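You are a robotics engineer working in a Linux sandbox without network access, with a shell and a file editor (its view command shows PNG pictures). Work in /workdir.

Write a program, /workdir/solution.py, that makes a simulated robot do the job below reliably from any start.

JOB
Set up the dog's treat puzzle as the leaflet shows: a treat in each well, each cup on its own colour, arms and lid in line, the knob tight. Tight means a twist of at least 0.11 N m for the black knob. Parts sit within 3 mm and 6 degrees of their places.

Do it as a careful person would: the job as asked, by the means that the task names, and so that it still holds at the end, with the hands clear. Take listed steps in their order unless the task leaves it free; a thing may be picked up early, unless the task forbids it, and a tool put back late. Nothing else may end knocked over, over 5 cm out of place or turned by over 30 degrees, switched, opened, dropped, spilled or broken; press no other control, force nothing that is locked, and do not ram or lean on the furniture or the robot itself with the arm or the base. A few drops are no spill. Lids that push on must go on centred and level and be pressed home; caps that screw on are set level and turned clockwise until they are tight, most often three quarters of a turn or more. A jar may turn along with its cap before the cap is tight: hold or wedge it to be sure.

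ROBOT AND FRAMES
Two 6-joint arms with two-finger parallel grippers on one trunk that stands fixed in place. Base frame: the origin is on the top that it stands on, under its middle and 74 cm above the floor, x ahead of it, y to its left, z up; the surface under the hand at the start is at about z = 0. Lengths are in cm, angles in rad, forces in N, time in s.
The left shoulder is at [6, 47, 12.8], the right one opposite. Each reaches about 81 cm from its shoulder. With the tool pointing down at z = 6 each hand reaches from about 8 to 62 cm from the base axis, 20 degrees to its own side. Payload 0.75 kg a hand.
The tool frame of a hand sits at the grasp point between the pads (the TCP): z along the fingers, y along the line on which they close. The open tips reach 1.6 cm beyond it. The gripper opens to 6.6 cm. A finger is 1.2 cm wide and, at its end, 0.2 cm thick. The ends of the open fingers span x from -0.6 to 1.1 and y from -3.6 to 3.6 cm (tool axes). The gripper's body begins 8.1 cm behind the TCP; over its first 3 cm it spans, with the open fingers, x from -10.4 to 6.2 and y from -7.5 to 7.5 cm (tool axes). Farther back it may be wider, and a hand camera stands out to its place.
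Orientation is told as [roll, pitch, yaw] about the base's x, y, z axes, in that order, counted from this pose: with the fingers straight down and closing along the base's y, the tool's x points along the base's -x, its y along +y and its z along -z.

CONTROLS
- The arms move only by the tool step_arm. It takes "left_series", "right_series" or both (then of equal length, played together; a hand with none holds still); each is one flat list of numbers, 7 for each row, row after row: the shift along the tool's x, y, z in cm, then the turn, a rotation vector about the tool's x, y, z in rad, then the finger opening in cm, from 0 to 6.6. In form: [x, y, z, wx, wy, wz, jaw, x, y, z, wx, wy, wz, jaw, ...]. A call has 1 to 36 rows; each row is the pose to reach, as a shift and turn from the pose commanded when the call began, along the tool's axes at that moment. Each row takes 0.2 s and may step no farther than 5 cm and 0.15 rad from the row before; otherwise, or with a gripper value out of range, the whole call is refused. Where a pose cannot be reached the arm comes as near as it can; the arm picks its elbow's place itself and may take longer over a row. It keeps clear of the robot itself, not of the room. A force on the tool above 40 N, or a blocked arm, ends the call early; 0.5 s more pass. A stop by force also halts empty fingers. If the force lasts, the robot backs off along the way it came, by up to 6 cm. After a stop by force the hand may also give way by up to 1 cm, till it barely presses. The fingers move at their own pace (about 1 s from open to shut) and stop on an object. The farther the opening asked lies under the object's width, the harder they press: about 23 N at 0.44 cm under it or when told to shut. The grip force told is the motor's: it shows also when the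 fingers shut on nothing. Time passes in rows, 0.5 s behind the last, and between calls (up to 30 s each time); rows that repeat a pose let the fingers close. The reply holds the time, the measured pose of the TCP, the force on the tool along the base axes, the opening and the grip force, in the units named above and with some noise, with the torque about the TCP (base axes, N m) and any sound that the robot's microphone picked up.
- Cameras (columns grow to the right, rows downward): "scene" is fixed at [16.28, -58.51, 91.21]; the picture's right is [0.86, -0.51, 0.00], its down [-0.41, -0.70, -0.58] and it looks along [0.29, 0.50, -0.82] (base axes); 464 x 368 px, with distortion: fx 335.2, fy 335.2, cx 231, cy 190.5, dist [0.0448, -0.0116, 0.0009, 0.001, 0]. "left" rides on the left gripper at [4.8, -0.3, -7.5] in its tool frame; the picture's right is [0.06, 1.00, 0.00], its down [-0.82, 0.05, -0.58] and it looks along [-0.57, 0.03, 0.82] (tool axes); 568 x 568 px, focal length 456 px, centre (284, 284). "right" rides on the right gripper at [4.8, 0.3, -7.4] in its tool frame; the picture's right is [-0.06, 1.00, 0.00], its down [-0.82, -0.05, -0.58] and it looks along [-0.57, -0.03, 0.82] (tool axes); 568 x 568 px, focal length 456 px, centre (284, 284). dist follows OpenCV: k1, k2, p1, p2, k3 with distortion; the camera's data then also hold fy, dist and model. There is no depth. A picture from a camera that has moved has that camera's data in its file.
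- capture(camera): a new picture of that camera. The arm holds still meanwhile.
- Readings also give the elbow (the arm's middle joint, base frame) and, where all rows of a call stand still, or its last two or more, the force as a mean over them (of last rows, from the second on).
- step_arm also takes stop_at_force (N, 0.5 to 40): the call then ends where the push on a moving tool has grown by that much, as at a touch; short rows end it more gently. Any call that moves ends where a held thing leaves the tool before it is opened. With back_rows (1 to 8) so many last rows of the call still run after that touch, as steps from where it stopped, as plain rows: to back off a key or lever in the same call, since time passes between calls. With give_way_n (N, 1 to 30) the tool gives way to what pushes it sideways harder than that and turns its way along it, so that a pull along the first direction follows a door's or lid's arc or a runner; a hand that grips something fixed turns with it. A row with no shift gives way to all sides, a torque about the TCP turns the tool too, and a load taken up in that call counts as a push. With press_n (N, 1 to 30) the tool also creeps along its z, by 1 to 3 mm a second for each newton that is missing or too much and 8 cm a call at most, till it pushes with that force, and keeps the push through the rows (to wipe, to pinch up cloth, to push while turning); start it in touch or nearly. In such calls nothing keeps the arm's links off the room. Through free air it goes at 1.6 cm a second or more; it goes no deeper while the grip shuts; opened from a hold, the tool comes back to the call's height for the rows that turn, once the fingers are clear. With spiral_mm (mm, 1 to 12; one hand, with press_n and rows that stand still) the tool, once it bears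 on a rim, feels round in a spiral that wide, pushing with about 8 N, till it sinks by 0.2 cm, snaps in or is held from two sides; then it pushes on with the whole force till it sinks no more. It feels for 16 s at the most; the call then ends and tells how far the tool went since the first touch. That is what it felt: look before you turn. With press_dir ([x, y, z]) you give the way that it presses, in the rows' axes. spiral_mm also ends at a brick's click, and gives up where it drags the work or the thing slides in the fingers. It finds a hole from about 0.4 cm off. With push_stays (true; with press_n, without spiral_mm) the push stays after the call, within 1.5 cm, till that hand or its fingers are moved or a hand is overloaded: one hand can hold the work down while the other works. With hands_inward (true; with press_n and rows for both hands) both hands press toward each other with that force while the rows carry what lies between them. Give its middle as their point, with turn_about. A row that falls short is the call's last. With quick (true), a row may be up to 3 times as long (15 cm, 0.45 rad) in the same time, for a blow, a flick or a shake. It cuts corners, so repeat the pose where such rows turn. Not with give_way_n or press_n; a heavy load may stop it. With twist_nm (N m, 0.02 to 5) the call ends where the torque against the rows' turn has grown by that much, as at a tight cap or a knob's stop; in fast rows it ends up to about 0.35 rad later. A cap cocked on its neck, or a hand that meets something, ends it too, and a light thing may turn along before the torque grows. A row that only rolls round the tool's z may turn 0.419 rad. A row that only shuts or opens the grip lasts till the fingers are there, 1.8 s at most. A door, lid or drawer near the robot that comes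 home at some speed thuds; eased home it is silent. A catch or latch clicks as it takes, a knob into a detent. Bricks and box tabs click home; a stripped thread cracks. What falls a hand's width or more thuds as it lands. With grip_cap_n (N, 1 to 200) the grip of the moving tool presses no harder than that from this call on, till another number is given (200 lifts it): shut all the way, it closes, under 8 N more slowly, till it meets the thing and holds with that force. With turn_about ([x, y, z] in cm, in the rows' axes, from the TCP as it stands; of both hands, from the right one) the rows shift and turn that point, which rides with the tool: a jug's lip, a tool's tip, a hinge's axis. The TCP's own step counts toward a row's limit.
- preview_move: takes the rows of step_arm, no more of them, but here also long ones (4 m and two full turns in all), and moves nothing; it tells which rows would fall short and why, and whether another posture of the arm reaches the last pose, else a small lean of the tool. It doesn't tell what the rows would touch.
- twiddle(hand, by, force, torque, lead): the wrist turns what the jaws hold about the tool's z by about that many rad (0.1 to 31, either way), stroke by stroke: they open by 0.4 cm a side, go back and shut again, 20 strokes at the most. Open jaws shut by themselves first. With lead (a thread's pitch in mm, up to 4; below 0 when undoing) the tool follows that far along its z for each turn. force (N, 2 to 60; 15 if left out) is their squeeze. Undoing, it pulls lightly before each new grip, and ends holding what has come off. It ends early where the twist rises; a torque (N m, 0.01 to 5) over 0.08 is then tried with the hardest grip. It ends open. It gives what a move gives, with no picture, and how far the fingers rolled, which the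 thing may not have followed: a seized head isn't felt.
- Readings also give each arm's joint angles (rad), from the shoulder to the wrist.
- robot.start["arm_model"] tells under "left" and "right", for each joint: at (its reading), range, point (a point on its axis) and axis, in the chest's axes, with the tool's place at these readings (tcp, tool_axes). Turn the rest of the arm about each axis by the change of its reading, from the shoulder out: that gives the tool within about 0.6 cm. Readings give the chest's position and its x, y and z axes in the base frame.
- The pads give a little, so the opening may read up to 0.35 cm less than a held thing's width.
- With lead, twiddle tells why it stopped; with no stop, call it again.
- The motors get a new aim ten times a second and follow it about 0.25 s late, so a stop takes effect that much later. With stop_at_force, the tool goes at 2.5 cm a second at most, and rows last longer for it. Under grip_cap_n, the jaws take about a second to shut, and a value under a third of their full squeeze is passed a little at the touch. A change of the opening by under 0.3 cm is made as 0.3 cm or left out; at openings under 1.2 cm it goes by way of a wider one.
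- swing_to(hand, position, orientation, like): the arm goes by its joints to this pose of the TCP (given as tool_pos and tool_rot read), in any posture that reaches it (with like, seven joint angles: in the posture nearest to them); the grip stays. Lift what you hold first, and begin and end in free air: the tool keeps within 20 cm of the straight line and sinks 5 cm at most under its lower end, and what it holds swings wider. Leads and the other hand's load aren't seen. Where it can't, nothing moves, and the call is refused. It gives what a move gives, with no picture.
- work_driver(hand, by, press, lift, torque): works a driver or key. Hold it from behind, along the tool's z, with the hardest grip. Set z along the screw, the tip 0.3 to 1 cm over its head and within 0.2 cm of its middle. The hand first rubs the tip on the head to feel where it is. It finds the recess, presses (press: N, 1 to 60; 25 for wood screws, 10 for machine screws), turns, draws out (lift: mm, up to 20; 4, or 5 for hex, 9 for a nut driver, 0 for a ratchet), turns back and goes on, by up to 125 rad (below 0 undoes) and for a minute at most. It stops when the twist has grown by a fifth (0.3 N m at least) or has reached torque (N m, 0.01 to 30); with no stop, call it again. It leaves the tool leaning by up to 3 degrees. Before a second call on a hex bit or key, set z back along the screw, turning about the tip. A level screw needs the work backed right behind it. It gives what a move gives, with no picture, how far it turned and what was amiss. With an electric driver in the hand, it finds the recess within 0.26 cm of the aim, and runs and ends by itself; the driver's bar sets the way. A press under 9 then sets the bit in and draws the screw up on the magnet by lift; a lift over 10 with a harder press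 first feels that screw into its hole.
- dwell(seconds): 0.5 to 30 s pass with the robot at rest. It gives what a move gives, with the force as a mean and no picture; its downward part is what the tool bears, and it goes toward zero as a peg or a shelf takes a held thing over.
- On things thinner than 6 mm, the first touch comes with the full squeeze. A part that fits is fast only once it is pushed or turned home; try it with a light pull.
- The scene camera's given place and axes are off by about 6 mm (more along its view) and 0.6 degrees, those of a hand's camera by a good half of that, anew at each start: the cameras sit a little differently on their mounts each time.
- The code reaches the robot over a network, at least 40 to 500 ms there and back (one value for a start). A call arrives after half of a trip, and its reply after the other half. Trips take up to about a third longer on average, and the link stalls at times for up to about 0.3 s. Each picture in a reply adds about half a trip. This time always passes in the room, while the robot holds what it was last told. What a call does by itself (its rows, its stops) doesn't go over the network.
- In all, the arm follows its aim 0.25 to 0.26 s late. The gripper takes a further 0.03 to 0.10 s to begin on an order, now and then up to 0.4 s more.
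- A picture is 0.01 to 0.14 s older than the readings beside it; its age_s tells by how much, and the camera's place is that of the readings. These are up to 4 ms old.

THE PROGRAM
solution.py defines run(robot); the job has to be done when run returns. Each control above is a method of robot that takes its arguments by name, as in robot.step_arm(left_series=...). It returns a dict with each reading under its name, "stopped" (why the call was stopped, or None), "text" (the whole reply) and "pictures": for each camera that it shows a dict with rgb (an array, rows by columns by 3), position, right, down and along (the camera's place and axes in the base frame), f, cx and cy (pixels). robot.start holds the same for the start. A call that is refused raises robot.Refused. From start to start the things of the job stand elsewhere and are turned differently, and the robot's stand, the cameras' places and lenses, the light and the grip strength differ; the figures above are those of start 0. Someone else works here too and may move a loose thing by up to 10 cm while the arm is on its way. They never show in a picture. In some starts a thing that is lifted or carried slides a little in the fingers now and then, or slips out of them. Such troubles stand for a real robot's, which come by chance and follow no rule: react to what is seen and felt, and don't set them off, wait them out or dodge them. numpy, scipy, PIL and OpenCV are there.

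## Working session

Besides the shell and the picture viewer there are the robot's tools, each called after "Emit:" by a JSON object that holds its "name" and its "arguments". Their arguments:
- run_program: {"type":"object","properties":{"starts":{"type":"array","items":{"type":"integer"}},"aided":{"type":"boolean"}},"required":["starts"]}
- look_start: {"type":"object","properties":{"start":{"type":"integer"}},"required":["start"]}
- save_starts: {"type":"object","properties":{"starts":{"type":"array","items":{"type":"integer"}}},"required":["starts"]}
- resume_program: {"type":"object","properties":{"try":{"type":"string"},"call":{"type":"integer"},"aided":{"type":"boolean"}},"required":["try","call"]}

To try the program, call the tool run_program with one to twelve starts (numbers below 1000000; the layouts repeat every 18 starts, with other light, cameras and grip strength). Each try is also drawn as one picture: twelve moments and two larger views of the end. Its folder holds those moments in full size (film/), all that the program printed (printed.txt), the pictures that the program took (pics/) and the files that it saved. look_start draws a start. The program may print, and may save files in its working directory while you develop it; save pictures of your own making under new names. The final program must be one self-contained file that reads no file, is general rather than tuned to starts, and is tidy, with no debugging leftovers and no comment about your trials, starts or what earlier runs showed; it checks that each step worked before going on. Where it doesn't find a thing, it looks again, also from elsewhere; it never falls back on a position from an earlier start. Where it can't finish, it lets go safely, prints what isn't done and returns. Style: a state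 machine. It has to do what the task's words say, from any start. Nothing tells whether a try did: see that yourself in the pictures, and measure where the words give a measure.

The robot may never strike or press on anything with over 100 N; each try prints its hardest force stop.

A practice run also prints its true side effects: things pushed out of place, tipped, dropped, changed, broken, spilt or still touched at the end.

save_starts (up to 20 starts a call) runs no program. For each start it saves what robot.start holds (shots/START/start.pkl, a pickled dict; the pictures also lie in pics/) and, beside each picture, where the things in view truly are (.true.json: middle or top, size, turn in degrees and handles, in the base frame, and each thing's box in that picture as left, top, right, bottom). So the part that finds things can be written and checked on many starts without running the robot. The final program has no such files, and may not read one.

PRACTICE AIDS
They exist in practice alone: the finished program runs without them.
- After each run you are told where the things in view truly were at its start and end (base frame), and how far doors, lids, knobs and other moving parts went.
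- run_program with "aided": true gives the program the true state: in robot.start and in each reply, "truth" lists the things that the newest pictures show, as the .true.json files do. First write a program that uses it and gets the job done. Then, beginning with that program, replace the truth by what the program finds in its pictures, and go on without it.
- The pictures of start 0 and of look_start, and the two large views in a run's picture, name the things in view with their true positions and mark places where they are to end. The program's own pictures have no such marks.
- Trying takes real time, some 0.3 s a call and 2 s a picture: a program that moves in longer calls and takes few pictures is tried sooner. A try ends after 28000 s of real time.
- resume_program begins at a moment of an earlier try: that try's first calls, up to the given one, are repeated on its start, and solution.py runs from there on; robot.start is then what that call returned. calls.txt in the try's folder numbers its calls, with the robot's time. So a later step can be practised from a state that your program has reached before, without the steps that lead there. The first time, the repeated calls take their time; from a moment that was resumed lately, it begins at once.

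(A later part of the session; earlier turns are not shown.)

Emit:
{"name": "run_program", "arguments": {"starts": [174,175,176,177,178,179,180,181,182,183,184,185]}}

```text
start 174: the program ran to its end; ended at 938 s after 603 calls; force stops 0; side effects: none; picture: runs/045_start174/film.png
truly, at the start (base frame, cm): puzzle board middle [34.2, 5.2, 5.2], turned -168.0 degrees; red puzzle cup middle [27.8, -19.7, 1.9], turned 135.0 degrees; yellow puzzle cup middle [63.7, -20.0, 1.9], turned 83.0 degrees; blue puzzle cup middle [17.5, -26.0, 1.9], turned -173.0 degrees; green puzzle cup middle [24.9, -39.7, 1.9], turned 69.0 degrees; white spacer middle [27.3, 56.1, 0.5], turned 22.0 degrees; orange puzzle arm middle [40.6, 34.3, 1.2], turned -66.0 degrees; teal puzzle arm middle [16.3, 27.9, 1.2], turned -143.0 degrees; purple puzzle lid middle [65.4, 40.2, 0.6], turned -170.0 degrees; round dog treat middle [40.0, -18.5, 1.2], turned -86.0 degrees; round dog treat middle [40.1, -23.7, 1.2], turned -86.0 degrees; round dog treat middle [40.5, -28.8, 1.2], turned -86.0 degrees; round dog treat middle [40.6, -34.4, 1.2], turned -86.0 degrees; round dog treat middle [45.5, -17.7, 1.2], turned -86.0 degrees; round dog treat middle [45.4, -23.4, 1.2], turned -86.0 degrees; round dog treat middle [46.2, -28.7, 1.2], turned -86.0 degrees
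truly, at the end (base frame, cm): puzzle board middle [34.2, 5.2, 5.2], turned -168.0 degrees; red puzzle cup middle [44.1, 13.6, 4.2], turned 150.0 degrees; yellow puzzle cup middle [21.6, 9.0, 4.2], turned 57.0 degrees; blue puzzle cup middle [24.2, -3.1, 4.2], turned -166.0 degrees; green puzzle cup middle [46.8, 1.6, 4.2], turned -173.0 degrees; white spacer middle [34.2, 5.3, 2.8], turned -59.0 degrees; orange puzzle arm middle [34.1, 5.3, 4.4], turned 11.0 degrees; teal puzzle arm middle [34.2, 5.3, 6.7], turned 10.0 degrees; purple puzzle lid middle [34.1, 5.3, 8.4], turned -171.0 degrees; black knob middle [34.2, 5.2, 10.5], turned 109.0 degrees; steel treat tray middle [43.1, -26.2, 0.5], turned -86.0 degrees
[603] The puzzle is set up.
calls 603 robot time 937.5 real 1939

start 175: the program ran to its end; ended at 1333 s after 687 calls; force stops 0; side effects: none; picture: runs/045_start175/film.png
truly, at the start (base frame, cm): puzzle board middle [36.8, 1.0, 5.2], turned 69.0 degrees; red puzzle cup middle [21.2, -42.3, 1.9], turned 91.0 degrees; blue puzzle cup middle [20.8, -32.2, 1.9], turned -178.0 degrees; green puzzle cup middle [29.0, -29.7, 1.9], turned -70.0 degrees; orange puzzle arm middle [13.8, 26.0, 1.2], turned 54.0 degrees; teal puzzle arm middle [37.8, 35.5, 1.2], turned 33.0 degrees; purple puzzle lid middle [26.4, 54.9, 0.6], turned -177.0 degrees; round dog treat middle [40.5, -24.6, 1.2], turned -90.0 degrees; round dog treat middle [40.2, -29.8, 1.2], turned -90.0 degrees; round dog treat middle [40.2, -34.9, 1.2], turned -90.0 degrees; round dog treat middle [40.0, -40.6, 1.2], turned -90.0 degrees; round dog treat middle [46.0, -24.1, 1.2], turned -90.0 degrees; round dog treat middle [45.5, -29.9, 1.2], turned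 -90.0 degrees; round dog treat middle [46.0, -35.2, 1.2], turned -90.0 degrees; round dog treat middle [45.9, -40.8, 1.2], turned -90.0 degrees; black knob middle [52.1, 24.9, 1.4], turned -126.0 degrees
truly, at the end (base frame, cm): puzzle board middle [36.8, 1.0, 5.2], turned 69.0 degrees; red puzzle cup middle [38.5, -11.8, 4.2], turned 151.0 degrees; yellow puzzle cup middle [46.6, 9.7, 4.2], turned 34.0 degrees; blue puzzle cup middle [35.1, 14.0, 4.2], turned -115.0 degrees; green puzzle cup middle [26.9, -7.4, 4.2], turned -46.0 degrees; orange puzzle arm middle [36.8, 1.0, 4.4], turned 70.0 degrees; teal puzzle arm middle [36.8, 1.1, 6.7], turned -111.0 degrees; purple puzzle lid middle [36.8, 1.0, 8.4], turned 69.0 degrees; black knob middle [36.8, 1.0, 10.5], turned -156.0 degrees; steel treat tray middle [43.0, -32.5, 0.5], turned -90.0 degrees; dog treat tin middle [65.0, -54.0, 6.5], turned -115.0 degrees
[506] the treat isn't where it was
[687] The puzzle is set up.
calls 687 robot time 1332.7 real 3134

start 176: the program ran to its end; ended at 926 s after 603 calls; force stops 0; side effects: none; picture: runs/045_start176/film.png
truly, at the start (base frame, cm): puzzle board middle [27.9, 9.5, 5.2], turned 165.0 degrees; red puzzle cup middle [52.6, -41.2, 1.9], turned 12.0 degrees; blue puzzle cup middle [53.2, -24.2, 1.9], turned 107.0 degrees; green puzzle cup middle [31.5, -45.1, 1.9], turned 129.0 degrees; orange puzzle arm middle [31.9, 35.2, 1.2], turned -108.0 degrees; teal puzzle arm middle [26.0, 59.7, 1.2], turned -91.0 degrees; purple puzzle lid middle [45.9, 38.9, 0.6], turned -90.0 degrees; round dog treat middle [38.2, -14.4, 1.2], turned -94.0 degrees; round dog treat middle [37.6, -19.6, 1.2], turned -94.0 degrees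; round dog treat middle [37.3, -24.7, 1.2], turned -94.0 degrees; round dog treat middle [36.7, -30.3, 1.2], turned -94.0 degrees; round dog treat middle [43.8, -14.3, 1.2], turned -94.0 degrees; round dog treat middle [42.9, -20.1, 1.2], turned -94.0 degrees; round dog treat middle [43.0, -25.4, 1.2], turned -94.0 degrees; round dog treat middle [42.6, -31.0, 1.2], turned -94.0 degrees; black knob middle [39.8, 52.2, 1.4], turned 5.0 degrees
truly, at the end (base frame, cm): puzzle board middle [27.9, 9.5, 5.2], turned 165.0 degrees; red puzzle cup middle [40.7, 12.7, 4.2], turned 148.0 degrees; yellow puzzle cup middle [18.4, 18.3, 4.2], turned 76.0 degrees; blue puzzle cup middle [15.3, 6.4, 4.2], turned 146.0 degrees; green puzzle cup middle [37.5, 0.7, 4.2], turned -150.0 degrees; orange puzzle arm middle [28.0, 9.5, 4.4], turned -15.0 degrees; teal puzzle arm middle [28.0, 9.5, 6.7], turned 165.0 degrees; purple puzzle lid middle [28.0, 9.5, 8.4], turned 165.0 degrees; black knob middle [27.9, 9.5, 10.5], turned -79.0 degrees; steel treat tray middle [40.2, -22.5, 0.5], turned -94.0 degrees
[603] The puzzle is set up.
calls 603 robot time 925.6 real 1870

start 177: the program ran to its end; ended at 868 s after 576 calls; force stops 0; side effects: none; picture: runs/045_start177/film.png
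truly, at the start (base frame, cm): puzzle board middle [28.1, -5.9, 5.2], turned 149.0 degrees; yellow puzzle cup middle [51.0, -11.1, 1.9], turned 105.0 degrees; blue puzzle cup middle [23.7, -50.8, 1.9], turned 67.0 degrees; green puzzle cup middle [19.1, -37.6, 1.9], turned -78.0 degrees; white spacer middle [43.6, 15.1, 0.5], turned -1.0 degrees; orange puzzle arm middle [45.9, 24.5, 1.2], turned 9.0 degrees; teal puzzle arm middle [24.8, 20.8, 1.2], turned -78.0 degrees; purple puzzle lid middle [42.0, 46.4, 0.6], turned 121.0 degrees; round dog treat middle [49.4, -33.3, 1.2], turned -103.0 degrees; round dog treat middle [48.0, -38.3, 1.2], turned -103.0 degrees; round dog treat middle [46.9, -43.3, 1.2], turned -103.0 degrees; round dog treat middle [45.4, -48.7, 1.2], turned -103.0 degrees; round dog treat middle [54.9, -34.1, 1.2], turned -103.0 degrees; round dog treat middle [53.2, -39.6, 1.2], turned -103.0 degrees; round dog treat middle [52.4, -44.8, 1.2], turned -103.0 degrees; round dog treat middle [51.1, -50.3, 1.2], turned -103.0 degrees
truly, at the end (base frame, cm): puzzle board middle [28.1, -6.0, 5.2], turned 149.0 degrees; red puzzle cup middle [41.3, -6.6, 4.2], turned -58.0 degrees; yellow puzzle cup middle [21.4, 5.1, 4.2], turned 109.0 degrees; blue puzzle cup middle [15.1, -5.4, 4.2], turned 126.0 degrees; green puzzle cup middle [34.8, -17.2, 4.2], turned -52.0 degrees; orange puzzle arm middle [28.0, -6.1, 4.4], turned -31.0 degrees; teal puzzle arm middle [28.0, -6.1, 6.7], turned -30.0 degrees; purple puzzle lid middle [28.1, -6.0, 8.4], turned 149.0 degrees; black knob middle [28.1, -6.0, 10.5], turned -143.0 degrees; steel treat tray middle [50.1, -41.6, 0.5], turned -103.0 degrees
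[576] The puzzle is set up.
calls 576 robot time 867.5 real 1931

start 178: the program ran to its end; ended at 1060 s after 649 calls; force stops 0; side effects: none; picture: runs/045_start178/film.png
truly, at the start (base frame, cm): puzzle board middle [28.2, 2.3, 5.2], turned -88.0 degrees; red puzzle cup middle [58.5, -27.8, 1.9], turned -1.0 degrees; yellow puzzle cup middle [46.2, -2.2, 1.9], turned 173.0 degrees; blue puzzle cup middle [38.1, -53.2, 1.9], turned -146.0 degrees; green puzzle cup middle [19.2, -32.8, 1.9], turned 19.0 degrees; white spacer middle [27.1, 54.1, 0.5], turned -21.0 degrees; orange puzzle arm middle [37.8, 47.0, 1.2], turned 93.0 degrees; teal puzzle arm middle [16.5, 31.0, 1.2], turned 11.0 degrees; purple puzzle lid middle [51.7, 31.1, 0.6], turned -172.0 degrees; round dog treat middle [41.1, -23.6, 1.2], turned -112.0 degrees; round dog treat middle [38.8, -28.3, 1.2], turned -112.0 degrees; round dog treat middle [37.0, -33.0, 1.2], turned -112.0 degrees; round dog treat middle [34.6, -38.1, 1.2], turned -112.0 degrees; round dog treat middle [46.4, -25.2, 1.2], turned -112.0 degrees; round dog treat middle [43.8, -30.4, 1.2], turned -112.0 degrees; round dog treat middle [42.2, -35.4, 1.2], turned -112.0 degrees
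truly, at the end (base frame, cm): puzzle board middle [28.1, 2.4, 5.2], turned -88.0 degrees; red puzzle cup middle [21.6, 13.8, 4.2], turned -35.0 degrees; yellow puzzle cup middle [22.2, -9.2, 4.2], turned 162.0 degrees; blue puzzle cup middle [34.7, -9.0, 4.2], turned -158.0 degrees; green puzzle cup middle [34.0, 14.0, 4.2], turned 61.0 degrees; orange puzzle arm middle [28.1, 2.4, 4.4], turned 92.0 degrees; teal puzzle arm middle [28.1, 2.4, 6.7], turned -88.0 degrees; purple puzzle lid middle [28.1, 2.3, 8.4], turned 92.0 degrees; black knob middle [28.1, 2.4, 10.5], turned 136.0 degrees; steel treat tray middle [40.4, -31.8, 0.5], turned -112.0 degrees
[96] the left hand was stopped: stopped in row 7 (left hand): the held thing left the tool; the commanded pose is now the measured one
[113] the left hand was stopped: stopped in row 5 (left hand): the held thing left the tool; the commanded pose is now the measured one
[649] The puzzle is set up.
calls 649 robot time 1059.4 real 2096

start 179: the program ran to its end; ended at 802 s after 548 calls; force stops 0; side effects: none; picture: runs/045_start179/film.png
truly, at the start (base frame, cm): puzzle board middle [20.4, -2.2, 5.2], turned 76.0 degrees; red puzzle cup middle [19.5, -24.8, 1.9], turned 111.0 degrees; yellow puzzle cup middle [46.4, -9.4, 1.9], turned 25.0 degrees; blue puzzle cup middle [64.8, -27.7, 1.9], turned -171.0 degrees; green puzzle cup middle [28.5, -38.9, 1.9], turned -76.0 degrees; white spacer middle [29.3, 38.1, 0.5], turned 114.0 degrees; orange puzzle arm middle [41.5, 13.1, 1.2], turned -124.0 degrees; teal puzzle arm middle [35.0, 25.2, 1.2], turned -179.0 degrees; purple puzzle lid middle [53.6, 33.8, 0.6], turned -103.0 degrees; round dog treat middle [40.7, -26.6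, 1.2], turned -86.0 degrees; round dog treat middle [40.8, -31.8, 1.2], turned -86.0 degrees; round dog treat middle [41.2, -36.9, 1.2], turned -86.0 degrees; round dog treat middle [41.4, -42.5, 1.2], turned -86.0 degrees; round dog treat middle [46.1, -25.7, 1.2], turned -86.0 degrees; round dog treat middle [46.1, -31.5, 1.2], turned -86.0 degrees; round dog treat middle [47.0, -36.7, 1.2], turned -86.0 degrees
truly, at the end (base frame, cm): puzzle board middle [20.3, -2.2, 5.2], turned 76.0 degrees; red puzzle cup middle [23.7, -14.8, 4.2], turned 129.0 degrees; yellow puzzle cup middle [29.1, 7.5, 4.2], turned 4.0 degrees; blue puzzle cup middle [17.0, 10.4, 4.2], turned -95.0 degrees; green puzzle cup middle [11.6, -11.8, 4.2], turned -31.0 degrees; orange puzzle arm middle [20.4, -2.2, 4.4], turned -103.0 degrees; teal puzzle arm middle [20.4, -2.2, 6.7], turned 77.0 degrees; purple puzzle lid middle [20.4, -2.2, 8.4], turned 77.0 degrees; black knob middle [20.3, -2.2, 10.5], turned -74.0 degrees; steel treat tray middle [43.8, -34.3, 0.5], turned -86.0 degrees
[548] The puzzle is set up.
calls 548 robot time 801.9 real 1746

start 180: the program ran to its end; ended at 794 s after 395 calls; force stops 0; side effects: none; picture: runs/045_start180/film.png
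truly, at the start (base frame, cm): puzzle board middle [39.9, -3.3, 5.2], turned -89.0 degrees; red puzzle cup middle [18.7, -11.1, 1.9], turned 32.0 degrees; yellow puzzle cup middle [70.4, -34.1, 1.9], turned 169.0 degrees; blue puzzle cup middle [20.4, -31.6, 1.9], turned -76.0 degrees; green puzzle cup middle [31.0, -28.9, 1.9], turned -37.0 degrees; white spacer middle [25.1, 37.0, 0.5], turned -103.0 degrees; orange puzzle arm middle [21.5, 20.1, 1.2], turned 87.0 degrees; teal puzzle arm middle [32.5, 25.7, 1.2], turned -122.0 degrees; purple puzzle lid middle [51.6, 37.0, 0.6], turned 64.0 degrees; round dog treat middle [43.4, -28.4, 1.2], turned -87.0 degrees; round dog treat middle [43.3, -33.7, 1.2], turned -87.0 degrees; round dog treat middle [43.7, -38.8, 1.2], turned -87.0 degrees; round dog treat middle [43.8, -44.4, 1.2], turned -87.0 degrees; round dog treat middle [48.8, -27.7, 1.2], turned -87.0 degrees; round dog treat middle [48.7, -33.4, 1.2], turned -87.0 degrees; round dog treat middle [49.4, -38.7, 1.2], turned -87.0 degrees
truly, at the end (base frame, cm): puzzle board middle [39.9, -3.3, 5.2], turned -89.0 degrees; red puzzle cup middle [18.7, -11.1, 1.9], turned 32.0 degrees; blue puzzle cup middle [20.4, -31.6, 1.9], turned -76.0 degrees; green puzzle cup middle [31.0, -28.9, 1.9], turned -37.0 degrees; white spacer middle [25.1, 37.0, 0.5], turned -103.0 degrees; orange puzzle arm middle [21.5, 20.1, 1.2], turned 87.0 degrees; teal puzzle arm middle [32.5, 25.7, 1.2], turned -122.0 degrees; purple puzzle lid middle [51.6, 37.0, 0.6], turned 64.0 degrees; round dog treat middle [43.4, -28.4, 1.2], turned -87.0 degrees; round dog treat middle [43.3, -33.7, 1.2], turned -87.0 degrees; round dog treat middle [43.7, -38.8, 1.2], turned -87.0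 degrees; round dog treat middle [43.8, -44.4, 1.2], turned -87.0 degrees; round dog treat middle [48.8, -27.7, 1.2], turned -87.0 degrees; round dog treat middle [48.7, -33.4, 1.2], turned -87.0 degrees; round dog treat middle [49.4, -38.7, 1.2], turned -87.0 degrees; round dog treat middle [49.7, -44.3, 1.2], turned -87.0 degrees
[121] the spacer isn't where it was
[185] no spacer can be found
[222] the left hand has seen too little of the board
[259] the left hand has seen too little of the board
[296] the left hand has seen too little of the board
[345] the board can't be found
[394] the board can't be found
[395] Not done: spacer on the post; orange arm on the post; treat in the orange arm; treat in the orange arm; teal arm on the post; treat in the teal arm; treat in the teal arm; lid on the post; knob on the post; treat in the red well; treat in the yellow well; treat in the blue well; treat in the green well; red cup on its colour; yellow cup on its colour; blue cup on its colour; green cup on its colour; knob tight
calls 395 robot time 793.8 real 1057

start 181: the program ran to its end; ended at 938 s after 567 calls; force stops 0; side effects: none; picture: runs/045_start181/film.png
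truly, at the start (base frame, cm): puzzle board middle [31.6, -3.6, 5.2], turned 136.0 degrees; red puzzle cup middle [46.5, -60.6, 1.9], turned 146.0 degrees; yellow puzzle cup middle [22.0, -40.0, 1.9], turned -116.0 degrees; blue puzzle cup middle [25.5, -48.5, 1.9], turned 99.0 degrees; green puzzle cup middle [34.1, -29.5, 1.9], turned -80.0 degrees; white spacer middle [36.1, 48.1, 0.5], turned -139.0 degrees; orange puzzle arm middle [43.0, 23.0, 1.2], turned -90.0 degrees; teal puzzle arm middle [30.8, 19.7, 1.2], turned 173.0 degrees; purple puzzle lid middle [17.1, 32.5, 0.6], turned -124.0 degrees; round dog treat middle [43.5, -28.1, 1.2], turned -90.0 degrees; round dog treat middle [43.2, -33.4, 1.2], turned -90.0 degrees; round dog treat middle [43.2, -38.5, 1.2], turned -90.0 degrees; round dog treat middle [43.0, -44.1, 1.2], turned -90.0 degrees; round dog treat middle [49.0, -27.7, 1.2], turned -90.0 degrees; round dog treat middle [48.6, -33.5, 1.2], turned -90.0 degrees; round dog treat middle [49.0, -38.7, 1.2], turned -90.0 degrees
truly, at the end (base frame, cm): puzzle board middle [31.6, -3.6, 5.2], turned 136.0 degrees; red puzzle cup middle [44.2, -7.1, 4.2], turned -149.0 degrees; yellow puzzle cup middle [27.7, 8.9, 4.2], turned 65.0 degrees; blue puzzle cup middle [19.1, 0.0, 4.2], turned 134.0 degrees; green puzzle cup middle [35.6, -16.0, 4.2], turned -50.0 degrees; orange puzzle arm middle [31.6, -3.6, 4.4], turned -44.0 degrees; teal puzzle arm middle [31.6, -3.6, 6.7], turned 136.0 degrees; purple puzzle lid middle [31.6, -3.6, 8.4], turned 136.0 degrees; black knob middle [31.6, -3.6, 10.5], turned 121.0 degrees; steel treat tray middle [46.0, -36.1, 0.5], turned -90.0 degrees
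[567] The puzzle is set up.
calls 567 robot time 937.7 real 1980

start 182: the program ran to its end; ended at 1000 s after 624 calls; force stops 0; side effects: none; picture: runs/045_start182/film.png
truly, at the start (base frame, cm): puzzle board middle [35.0, 0.0, 5.2], turned -90.0 degrees; red puzzle cup middle [24.0, -53.9, 1.9], turned 122.0 degrees; yellow puzzle cup middle [13.1, -9.9, 1.9], turned -77.0 degrees; green puzzle cup middle [30.2, -21.0, 1.9], turned 87.0 degrees; white spacer middle [50.2, 32.7, 0.5], turned -5.0 degrees; orange puzzle arm middle [42.5, 26.6, 1.2], turned -85.0 degrees; teal puzzle arm middle [25.9, 25.2, 1.2], turned 162.0 degrees; purple puzzle lid middle [20.7, 44.0, 0.6], turned 54.0 degrees; round dog treat middle [40.5, -24.6, 1.2], turned -90.0 degrees; round dog treat middle [40.2, -29.8, 1.2], turned -90.0 degrees; round dog treat middle [40.2, -34.9, 1.2], turned -90.0 degrees; round dog treat middle [40.0, -40.6, 1.2], turned -90.0 degrees; round dog treat middle [46.0, -24.1, 1.2], turned -90.0 degrees; round dog treat middle [45.5, -29.9, 1.2], turned -90.0 degrees; round dog treat middle [46.0, -35.2, 1.2], turned -90.0 degrees; round dog treat middle [45.9, -40.8, 1.2], turned -90.0 degrees
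truly, at the end (base frame, cm): puzzle board middle [34.9, 0.2, 5.2], turned -90.0 degrees; red puzzle cup middle [28.6, 11.7, 4.2], turned 91.0 degrees; yellow puzzle cup middle [28.6, -11.2, 4.2], turned -84.0 degrees; blue puzzle cup middle [41.1, -11.2, 4.2], turned 56.0 degrees; green puzzle cup middle [41.1, 11.8, 4.2], turned -165.0 degrees; orange puzzle arm middle [34.9, 0.2, 4.4], turned -90.0 degrees; teal puzzle arm middle [34.9, 0.2, 6.7], turned 90.0 degrees; purple puzzle lid middle [34.9, 0.2, 8.4], turned -90.0 degrees; black knob middle [34.9, 0.2, 10.5], turned 77.0 degrees; steel treat tray middle [43.0, -32.5, 0.5], turned -90.0 degrees; dog treat tin middle [65.0, -54.0, 6.5], turned -115.0 degrees
[624] The puzzle is set up.
calls 624 robot time 1000.1 real 2084

start 183: the program ran to its end; ended at 1236 s after 729 calls; force stops 0; side effects: none; picture: runs/045_start183/film.png
truly, at the start (base frame, cm): puzzle board middle [34.5, -8.6, 5.2], turned 12.0 degrees; red puzzle cup middle [38.1, -58.4, 1.9], turned -63.0 degrees; blue puzzle cup middle [29.7, -35.3, 1.9], turned 124.0 degrees; green puzzle cup middle [27.9, -47.2, 1.9], turned 128.0 degrees; white spacer middle [55.1, 26.5, 0.5], turned 4.0 degrees; orange puzzle arm middle [43.4, 16.5, 1.2], turned 16.0 degrees; teal puzzle arm middle [20.6, 24.1, 1.2], turned 68.0 degrees; purple puzzle lid middle [48.5, 46.4, 0.6], turned 155.0 degrees; round dog treat middle [44.8, -28.9, 1.2], turned -89.0 degrees; round dog treat middle [44.6, -34.1, 1.2], turned -89.0 degrees; round dog treat middle [44.7, -39.3, 1.2], turned -89.0 degrees; round dog treat middle [44.6, -44.9, 1.2], turned -89.0 degrees; round dog treat middle [50.3, -28.4, 1.2], turned -89.0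 degrees; round dog treat middle [49.9, -34.2, 1.2], turned -89.0 degrees; round dog treat middle [50.5, -39.4, 1.2], turned -89.0 degrees; round dog treat middle [50.5, -45.1, 1.2], turned -89.0 degrees
truly, at the end (base frame, cm): puzzle board middle [34.5, -8.6, 5.2], turned 12.0 degrees; yellow puzzle cup middle [47.1, -12.3, 4.2], turned 44.0 degrees; blue puzzle cup middle [44.5, -0.1, 4.2], turned 135.0 degrees; green puzzle cup middle [22.0, -4.9, 4.2], turned -131.0 degrees; orange puzzle arm middle [34.5, -8.7, 4.4], turned -168.0 degrees; teal puzzle arm middle [34.5, -8.7, 6.7], turned 12.0 degrees; purple puzzle lid middle [34.4, -8.6, 8.4], turned 15.0 degrees; round dog treat middle [22.0, -5.0, 3.1], turned 47.0 degrees; round dog treat middle [44.5, -0.1, 3.1], turned -54.0 degrees; round dog treat middle [47.1, -12.3, 3.1], turned -103.0 degrees; round dog treat middle [24.6, -17.1, 3.1], turned -38.0 degrees; black knob middle [34.5, -8.6, 10.5], turned -174.0 degrees; steel treat tray middle [47.4, -36.8, 0.5], turned -89.0 degrees
[312] the right hand was stopped: stopped in row 3 (right hand): the held thing left the tool; the commanded pose is now the measured one
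[521] the treat isn't where it was
[610] the right hand was stopped: stopped in row 13 (right hand): the held thing left the tool; the commanded pose is now the measured one
[729] The puzzle is set up.
calls 729 robot time 1235.9 real 2364

start 184: the program ran to its end; ended at 1492 s after 846 calls; force stops 0; side effects: none; picture: runs/045_start184/film.png
truly, at the start (base frame, cm): puzzle board middle [34.2, -3.1, 5.2], turned 5.0 degrees; red puzzle cup middle [34.6, -54.2, 1.9], turned 28.0 degrees; yellow puzzle cup middle [27.9, -24.0, 1.9], turned -69.0 degrees; blue puzzle cup middle [57.6, -29.8, 1.9], turned -129.0 degrees; green puzzle cup middle [15.4, -34.1, 1.9], turned -140.0 degrees; white spacer middle [28.6, 31.2, 0.5], turned 113.0 degrees; orange puzzle arm middle [30.3, 18.6, 1.2], turned -97.0 degrees; teal puzzle arm middle [34.7, 49.4, 1.2], turned 38.0 degrees; purple puzzle lid middle [50.8, 37.5, 0.6], turned 121.0 degrees; round dog treat middle [39.0, -28.4, 1.2], turned -82.0 degrees; round dog treat middle [39.4, -33.6, 1.2], turned -82.0 degrees; round dog treat middle [40.2, -38.7, 1.2], turned -82.0 degrees; round dog treat middle [40.8, -44.3, 1.2], turned -82.0 degrees; round dog treat middle [44.3, -27.2, 1.2], turned -82.0 degrees; round dog treat middle [44.7, -33.0, 1.2], turned -82.0 degrees; round dog treat middle [45.9, -38.1, 1.2], turned -82.0 degrees
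truly, at the end (base frame, cm): puzzle board middle [34.1, -3.2, 5.2], turned 5.0 degrees; red puzzle cup middle [23.2, -10.3, 4.2], turned 107.0 degrees; yellow puzzle cup middle [46.1, -8.5, 4.2], turned -46.0 degrees; blue puzzle cup middle [45.1, 4.0, 4.2], turned -20.0 degrees; green puzzle cup middle [22.1, 1.9, 4.2], turned -78.0 degrees; orange puzzle arm middle [34.1, -3.2, 4.4], turned 5.0 degrees; teal puzzle arm middle [34.1, -3.3, 6.7], turned 3.0 degrees; purple puzzle lid middle [34.2, -3.2, 8.4], turned -175.0 degrees; black knob middle [34.1, -3.2, 10.5], turned -119.0 degrees; steel treat tray middle [42.6, -35.9, 0.5], turned -82.0 degrees; dog treat tin middle [65.0, -54.0, 6.5], turned -115.0 degrees
[80] the orange arm isn't where it was
[537] the right hand was stopped: stopped in row 7 (right hand): the held thing left the tool; the commanded pose is now the measured one
[846] The puzzle is set up.
calls 846 robot time 1492.4 real 2827

start 185: the program ran to its end; ended at 1052 s after 642 calls; force stops 0; side effects: none; picture: runs/045_start185/film.png
truly, at the start (base frame, cm): puzzle board middle [35.0, 7.5, 5.2], turned 20.0 degrees; red puzzle cup middle [33.2, -24.6, 1.9], turned 100.0 degrees; yellow puzzle cup middle [40.4, -43.5, 1.9], turned 161.0 degrees; blue puzzle cup middle [34.2, -32.2, 1.9], turned 92.0 degrees; green puzzle cup middle [20.3, -16.0, 1.9], turned 171.0 degrees; white spacer middle [44.3, 49.7, 0.5], turned 171.0 degrees; orange puzzle arm middle [39.7, 36.7, 1.2], turned 118.0 degrees; teal puzzle arm middle [22.4, 31.4, 1.2], turned 144.0 degrees; purple puzzle lid middle [51.8, 33.5, 0.6], turned -95.0 degrees; round dog treat middle [45.5, -14.6, 1.2], turned -90.0 degrees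; round dog treat middle [45.2, -19.8, 1.2], turned -90.0 degrees; round dog treat middle [45.2, -24.9, 1.2], turned -90.0 degrees; round dog treat middle [45.0, -30.5, 1.2], turned -90.0 degrees; round dog treat middle [51.0, -14.1, 1.2], turned -90.0 degrees; round dog treat middle [50.5, -19.9, 1.2], turned -90.0 degrees; round dog treat middle [51.0, -25.2, 1.2], turned -90.0 degrees
truly, at the end (base frame, cm): puzzle board middle [35.0, 7.4, 5.2], turned 20.0 degrees; red puzzle cup middle [26.2, -2.2, 4.2], turned 111.0 degrees; yellow puzzle cup middle [47.9, 5.4, 4.2], turned -169.0 degrees; blue puzzle cup middle [43.8, 17.1, 4.2], turned -118.0 degrees; green puzzle cup middle [22.1, 9.3, 4.2], turned 135.0 degrees; orange puzzle arm middle [34.9, 7.4, 4.4], turned -159.0 degrees; teal puzzle arm middle [35.0, 7.4, 6.7], turned -161.0 degrees; purple puzzle lid middle [35.0, 7.5, 8.4], turned 20.0 degrees; black knob middle [35.0, 7.4, 10.5], turned -82.0 degrees
[642] The puzzle is set up.
calls 642 robot time 1052.2 real 2160
```

```bash
cd /workdir && awk '$1<=125' runs/045_start180/log.txt | cut -c1-200 | head -100
```

```text
   0 SURVEY  
  13   camera left True [0.87 0.99 1.14] [0.03 0.08 0.04] [-0.08  0.01 -0.56]
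  13   board left FAIL None  [0. 0.] 0.0
  13   board left FAIL None  [0. 0.] 0.0
  13   board left FAIL None  [0. 0.] 0.0
  13   board left OK seen 0.53 match 0.92 tw [ 1.21  3.46 -1.28] [-5.6  1.9 -1.3] slack 0.066 [41.9  -0.17] -85.5
  13   board left OK seen 0.39 match 0.88 tw [1.03 0.52 0.14] [-0.6 -0.  -0.7] slack 0.067 [42.71 -0.85] -85.2
  24   camera right True [0.91 1.   1.09] [ 0.21 -0.11  0.44] [ 0.18 -0.23  0.08]
  24   board right OK seen 0.00 match 0.00 tw [0. 0. 0.] [0. 0. 0.] slack 1000.000 [42.71 -0.85] -85.2
  24   board right OK seen 0.00 match 0.00 tw [0. 0. 0.] [0. 0. 0.] slack 1000.000 [42.71 -0.85] -85.2
  24   board right FAIL seen 0.32 match 0.70 tw [-1.78 -1.63  0.2 ] [0.4 0.1 2.5] slack 0.195 [42.71 -0.85] -85.2
  24   board right OK seen 0.79 match 1.00 tw [ 1.46 -3.07 -0.5 ] [2.8 0.8 2.6] slack 0.040 [39.68 -3.23] -88.9
  24   board right OK seen 0.56 match 1.00 tw [-0.06  0.23  0.03] [-0.2 -0.1  0. ] slack 0.054 [39.53 -3.3 ] -89.1
  24 CALIBRATE  
  26   board right OK seen 0.63 match 1.00 tw [ 0.23 -0.33  0.06] [-0.1  0.2  0.1] slack 0.010 [39.4  -3.41] -89.2
  28   board right OK seen 0.46 match 0.96 tw [-0.03  0.13  0.07] [ 0.  -0.  -0.2] slack 0.014 [39.41 -3.36] -89.3
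  31   board right OK seen 0.62 match 1.00 tw [ 0.1  -0.01  0.03] [0.1 0.2 0.2] slack 0.009 [39.45 -3.35] -89.2
  33   board right OK seen 0.81 match 0.95 tw [ 0.02 -0.01  0.  ] [-0.  -0.1  0. ] slack 0.008 [39.47 -3.37] -89.1
  35   board right OK seen 0.63 match 1.00 tw [-0.01 -0.01  0.01] [ 0.  0. -0.] slack 0.011 [39.46 -3.37] -89.2
  38   board left OK seen 0.73 match 0.91 tw [-1.53 -0.7  -0.29] [ 1.2  0.3 -0.4] slack 0.010 [37.99 -3.93] -89.6
  40   board left OK seen 0.27 match 1.00 tw [-0.46 -0.09  0.16] [0.3 0.  0.1] slack 0.013 [38.24 -3.77] -89.8
  43   board left OK seen 0.77 match 0.91 tw [ 0.16 -0.01 -0.17] [0.  0.  0.3] slack 0.011 [38.49 -3.67] -89.7
  45   board left OK seen 0.65 match 0.97 tw [0.02 0.06 0.21] [ 0.6 -0.1 -0.3] slack 0.010 [38.9 -3.5] -90.1
  47   board left OK seen 0.73 match 1.00 tw [ 0.09 -0.06 -0.06] [ 0.1 -0.   0.2] slack 0.012 [38.93 -3.53] -89.9
  47 SURVEY  
  59   camera left True [0.87 0.99 1.14] [0.02 0.08 0.03] [-0.08 -0.   -0.56]
  59   board left OK seen 0.00 match 0.00 tw [0. 0. 0.] [0. 0. 0.] slack 1000.000 [38.93 -3.53] -89.9
  59   board left OK seen 0.00 match 0.00 tw [0. 0. 0.] [0. 0. 0.] slack 1000.000 [38.93 -3.53] -89.9
  59   board left OK seen 0.23 match 1.00 tw [ 0.3  -0.38 -0.21] [0.7 0.3 0.4] slack 0.330 [39.11 -3.37] -90.0
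  59   board left OK seen 0.70 match 0.65 tw [-1.11 -0.97 -2.  ] [-0.5 -2.2  1.5] slack 0.065 [39.11 -3.37] -90.0
  59   board left OK seen 0.34 match 0.82 tw [0.45 0.11 0.2 ] [-0.4  0.2 -0.3] slack 0.077 [39.21 -3.44] -90.1
  70   camera right True [0.91 1.   1.09] [ 0.21 -0.11  0.44] [ 0.16 -0.22  0.07]
  70   board right OK seen 0.00 match 0.00 tw [0. 0. 0.] [0. 0. 0.] slack 1000.000 [39.21 -3.44] -90.1
  70   board right OK seen 0.00 match 0.00 tw [0. 0. 0.] [0. 0. 0.] slack 1000.000 [39.21 -3.44] -90.1
  70   board right OK seen 0.34 match 1.00 tw [0.27 0.43 0.32] [-0.7 -0.2 -0.5] slack 0.085 [39.45 -3.42] -89.9
  70   board right OK seen 0.87 match 1.00 tw [ 0.27 -0.28 -0.09] [ 0.1 -0.1  0.6] slack 0.032 [39.55 -3.43] -89.5
  70   board right OK seen 0.42 match 1.00 tw [ 0.01  0.23 -0.07] [-0.3 -0.3  0.1] slack 0.149 [39.56 -3.42] -89.5
  70 CALIBRATE  
  72   board right OK seen 0.62 match 1.00 tw [ 0.11 -0.2   0.01] [0.  0.2 0.2] slack 0.011 [39.55 -3.51] -89.4
  74   board right OK seen 0.46 match 0.97 tw [-0.01  0.06  0.03] [-0.1 -0.  -0. ] slack 0.014 [39.55 -3.5 ] -89.4
  77   board right OK seen 0.62 match 1.00 tw [ 0.11 -0.04  0.04] [ 0.1 -0.   0.1] slack 0.009 [39.6  -3.49] -89.3
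  79   board right OK seen 0.81 match 0.94 tw [-0.07 -0.02 -0.04] [ 0.1 -0.1  0. ] slack 0.008 [39.57 -3.5 ] -89.3
  81   board right OK seen 0.64 match 1.00 tw [ 0.01 -0.03  0.  ] [0.  0.1 0. ] slack 0.011 [39.56 -3.51] -89.3
  85   board left OK seen 0.76 match 1.00 tw [-0.2   0.2  -0.03] [ 0.2  0.1 -0.4] slack 0.009 [39.43 -3.3 ] -89.4
  87   board left OK seen 0.29 match 1.00 tw [-0.01 -0.11  0.09] [0.1 0.1 0. ] slack 0.017 [39.42 -3.35] -89.5
  90   board left OK seen 0.79 match 0.85 tw [ 0.01  0.07 -0.11] [-0.2 -0.2  0. ] slack 0.011 [39.46 -3.33] -89.5
  92   board left OK seen 0.68 match 1.00 tw [ 0.02 -0.06 -0.  ] [ 0.1  0.1 -0.1] slack 0.009 [39.46 -3.37] -89.5
  94   board left OK seen 0.72 match 1.00 tw [ 0.06  0.06 -0.06] [0.1 0.2 0.1] slack 0.013 [39.48 -3.34] -89.5
  94 TAKE_STOCK  
  94   stock [('blue cup', [20.0, -31.6, -0.0]), ('green cup', [30.7, -29.0, -0.0]), ('treat', [43.5, -44.4, 0.4]), ('treat', [43.4, -38.7, 0.4]), ('red cup', [18.3, -11.2, -0.0]), ('treat', [43.0, -3
  94 NEXT_STEP  
  94 LOCATE knob on the post 
  94 PLAN  
  94 APPROACH  right yaw 0.84 tilt 0.70 along 0.0 cost 1.99 spot [ 26. -63.   0.]
  99   refit knob seen 1.00 match 0.98 tw [ 0.29 -0.79  0.02] [ 0. -0.  0.]
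  99 GRASP  
 100     nudge z 4.13 miss [-0.17  0.1  -0.02] ang 0.6 
 101   refit knob seen 0.97 match 0.98 tw [ 0.03  0.04 -0.01] [ 0. -0.  0.]
 102     nudge z 3.41 miss [-0.08  0.01  0.2 ] ang 0.8 
 102   settle n=1 [-0.08  0.01  0.2 ] bias [ -3.   1.  11.   6. -13.   1.]
 103     nudge z 1.91 miss [-0.09  0.01 -0.02] ang 0.8 
 104     nudge z 1.31 miss [-0.11 -0.01 -0.07] ang 0.7 
 104   settle n=1 [-0.11 -0.01 -0.07] bias [ -3.  -1.  15.   8. -16.  -4.]
 105   jaw (15.0,) 3.19 calls 1 tips 0.84
 107   load seen 0.65 match 0.87 d [-0.08 -0.02  0.1 ] [ 0. -0. -0.] at [ 1.34 -0.02  2.3 ] open 3.19
 107 CARRY  
 111   load seen 0.67 match 0.88 d [0.14 0.01 0.23] [-0. -0.  0.] at [ 1.48 -0.    2.53] open 3.19
 111 LOWER  right yaw 5.08 tilt 0.70 along 0.0 cost 0.13 spot [ 26. -63.   0.]
 112     nudge z 2.30 miss [-0.08  0.05  0.26] ang 0.5 
 113   load seen 0.67 match 0.85 d [-0.02  0.    0.03] [ 0. -0.  0.] at [ 1.46 -0.    2.56] open 3.19
 114     nudge z 1.45 miss [-0.09 -0.05  0.01] ang 0.4 
 114   settle n=1 [-0.09 -0.05  0.01] bias [-11. -12.  -2.  -5.   4.  -6.]
 114 INSERT  
 115     nudge z -0.10 miss [-0.03 -0.09  0.05] ang 0.6 T
 115 RELEASE  
 116   jaw (4.7,) 4.71 calls 1 tips 0.85
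 117 NEXT_STEP  
 117 LOCATE spacer on the post 
 117 PLAN  
 117 APPROACH  right yaw 1.48 tilt 0.24 along 0.0 cost 1.94 spot None
 121   refit spacer seen 1.00 match 0.13 tw [ 0.09 -0.13  0.03] [ 0. -0.  0.]
 121 PRINT the spacer isn't where it was
 121 RECOVER  
 123 NEXT_STEP  
 123 LOCATE spacer on the post 
 125   board right OK seen 0.00 match 0.00 tw [0. 0. 0.] [0. 0. 0.] slack 1000.000 [39.48 -3.34] -89.5
```

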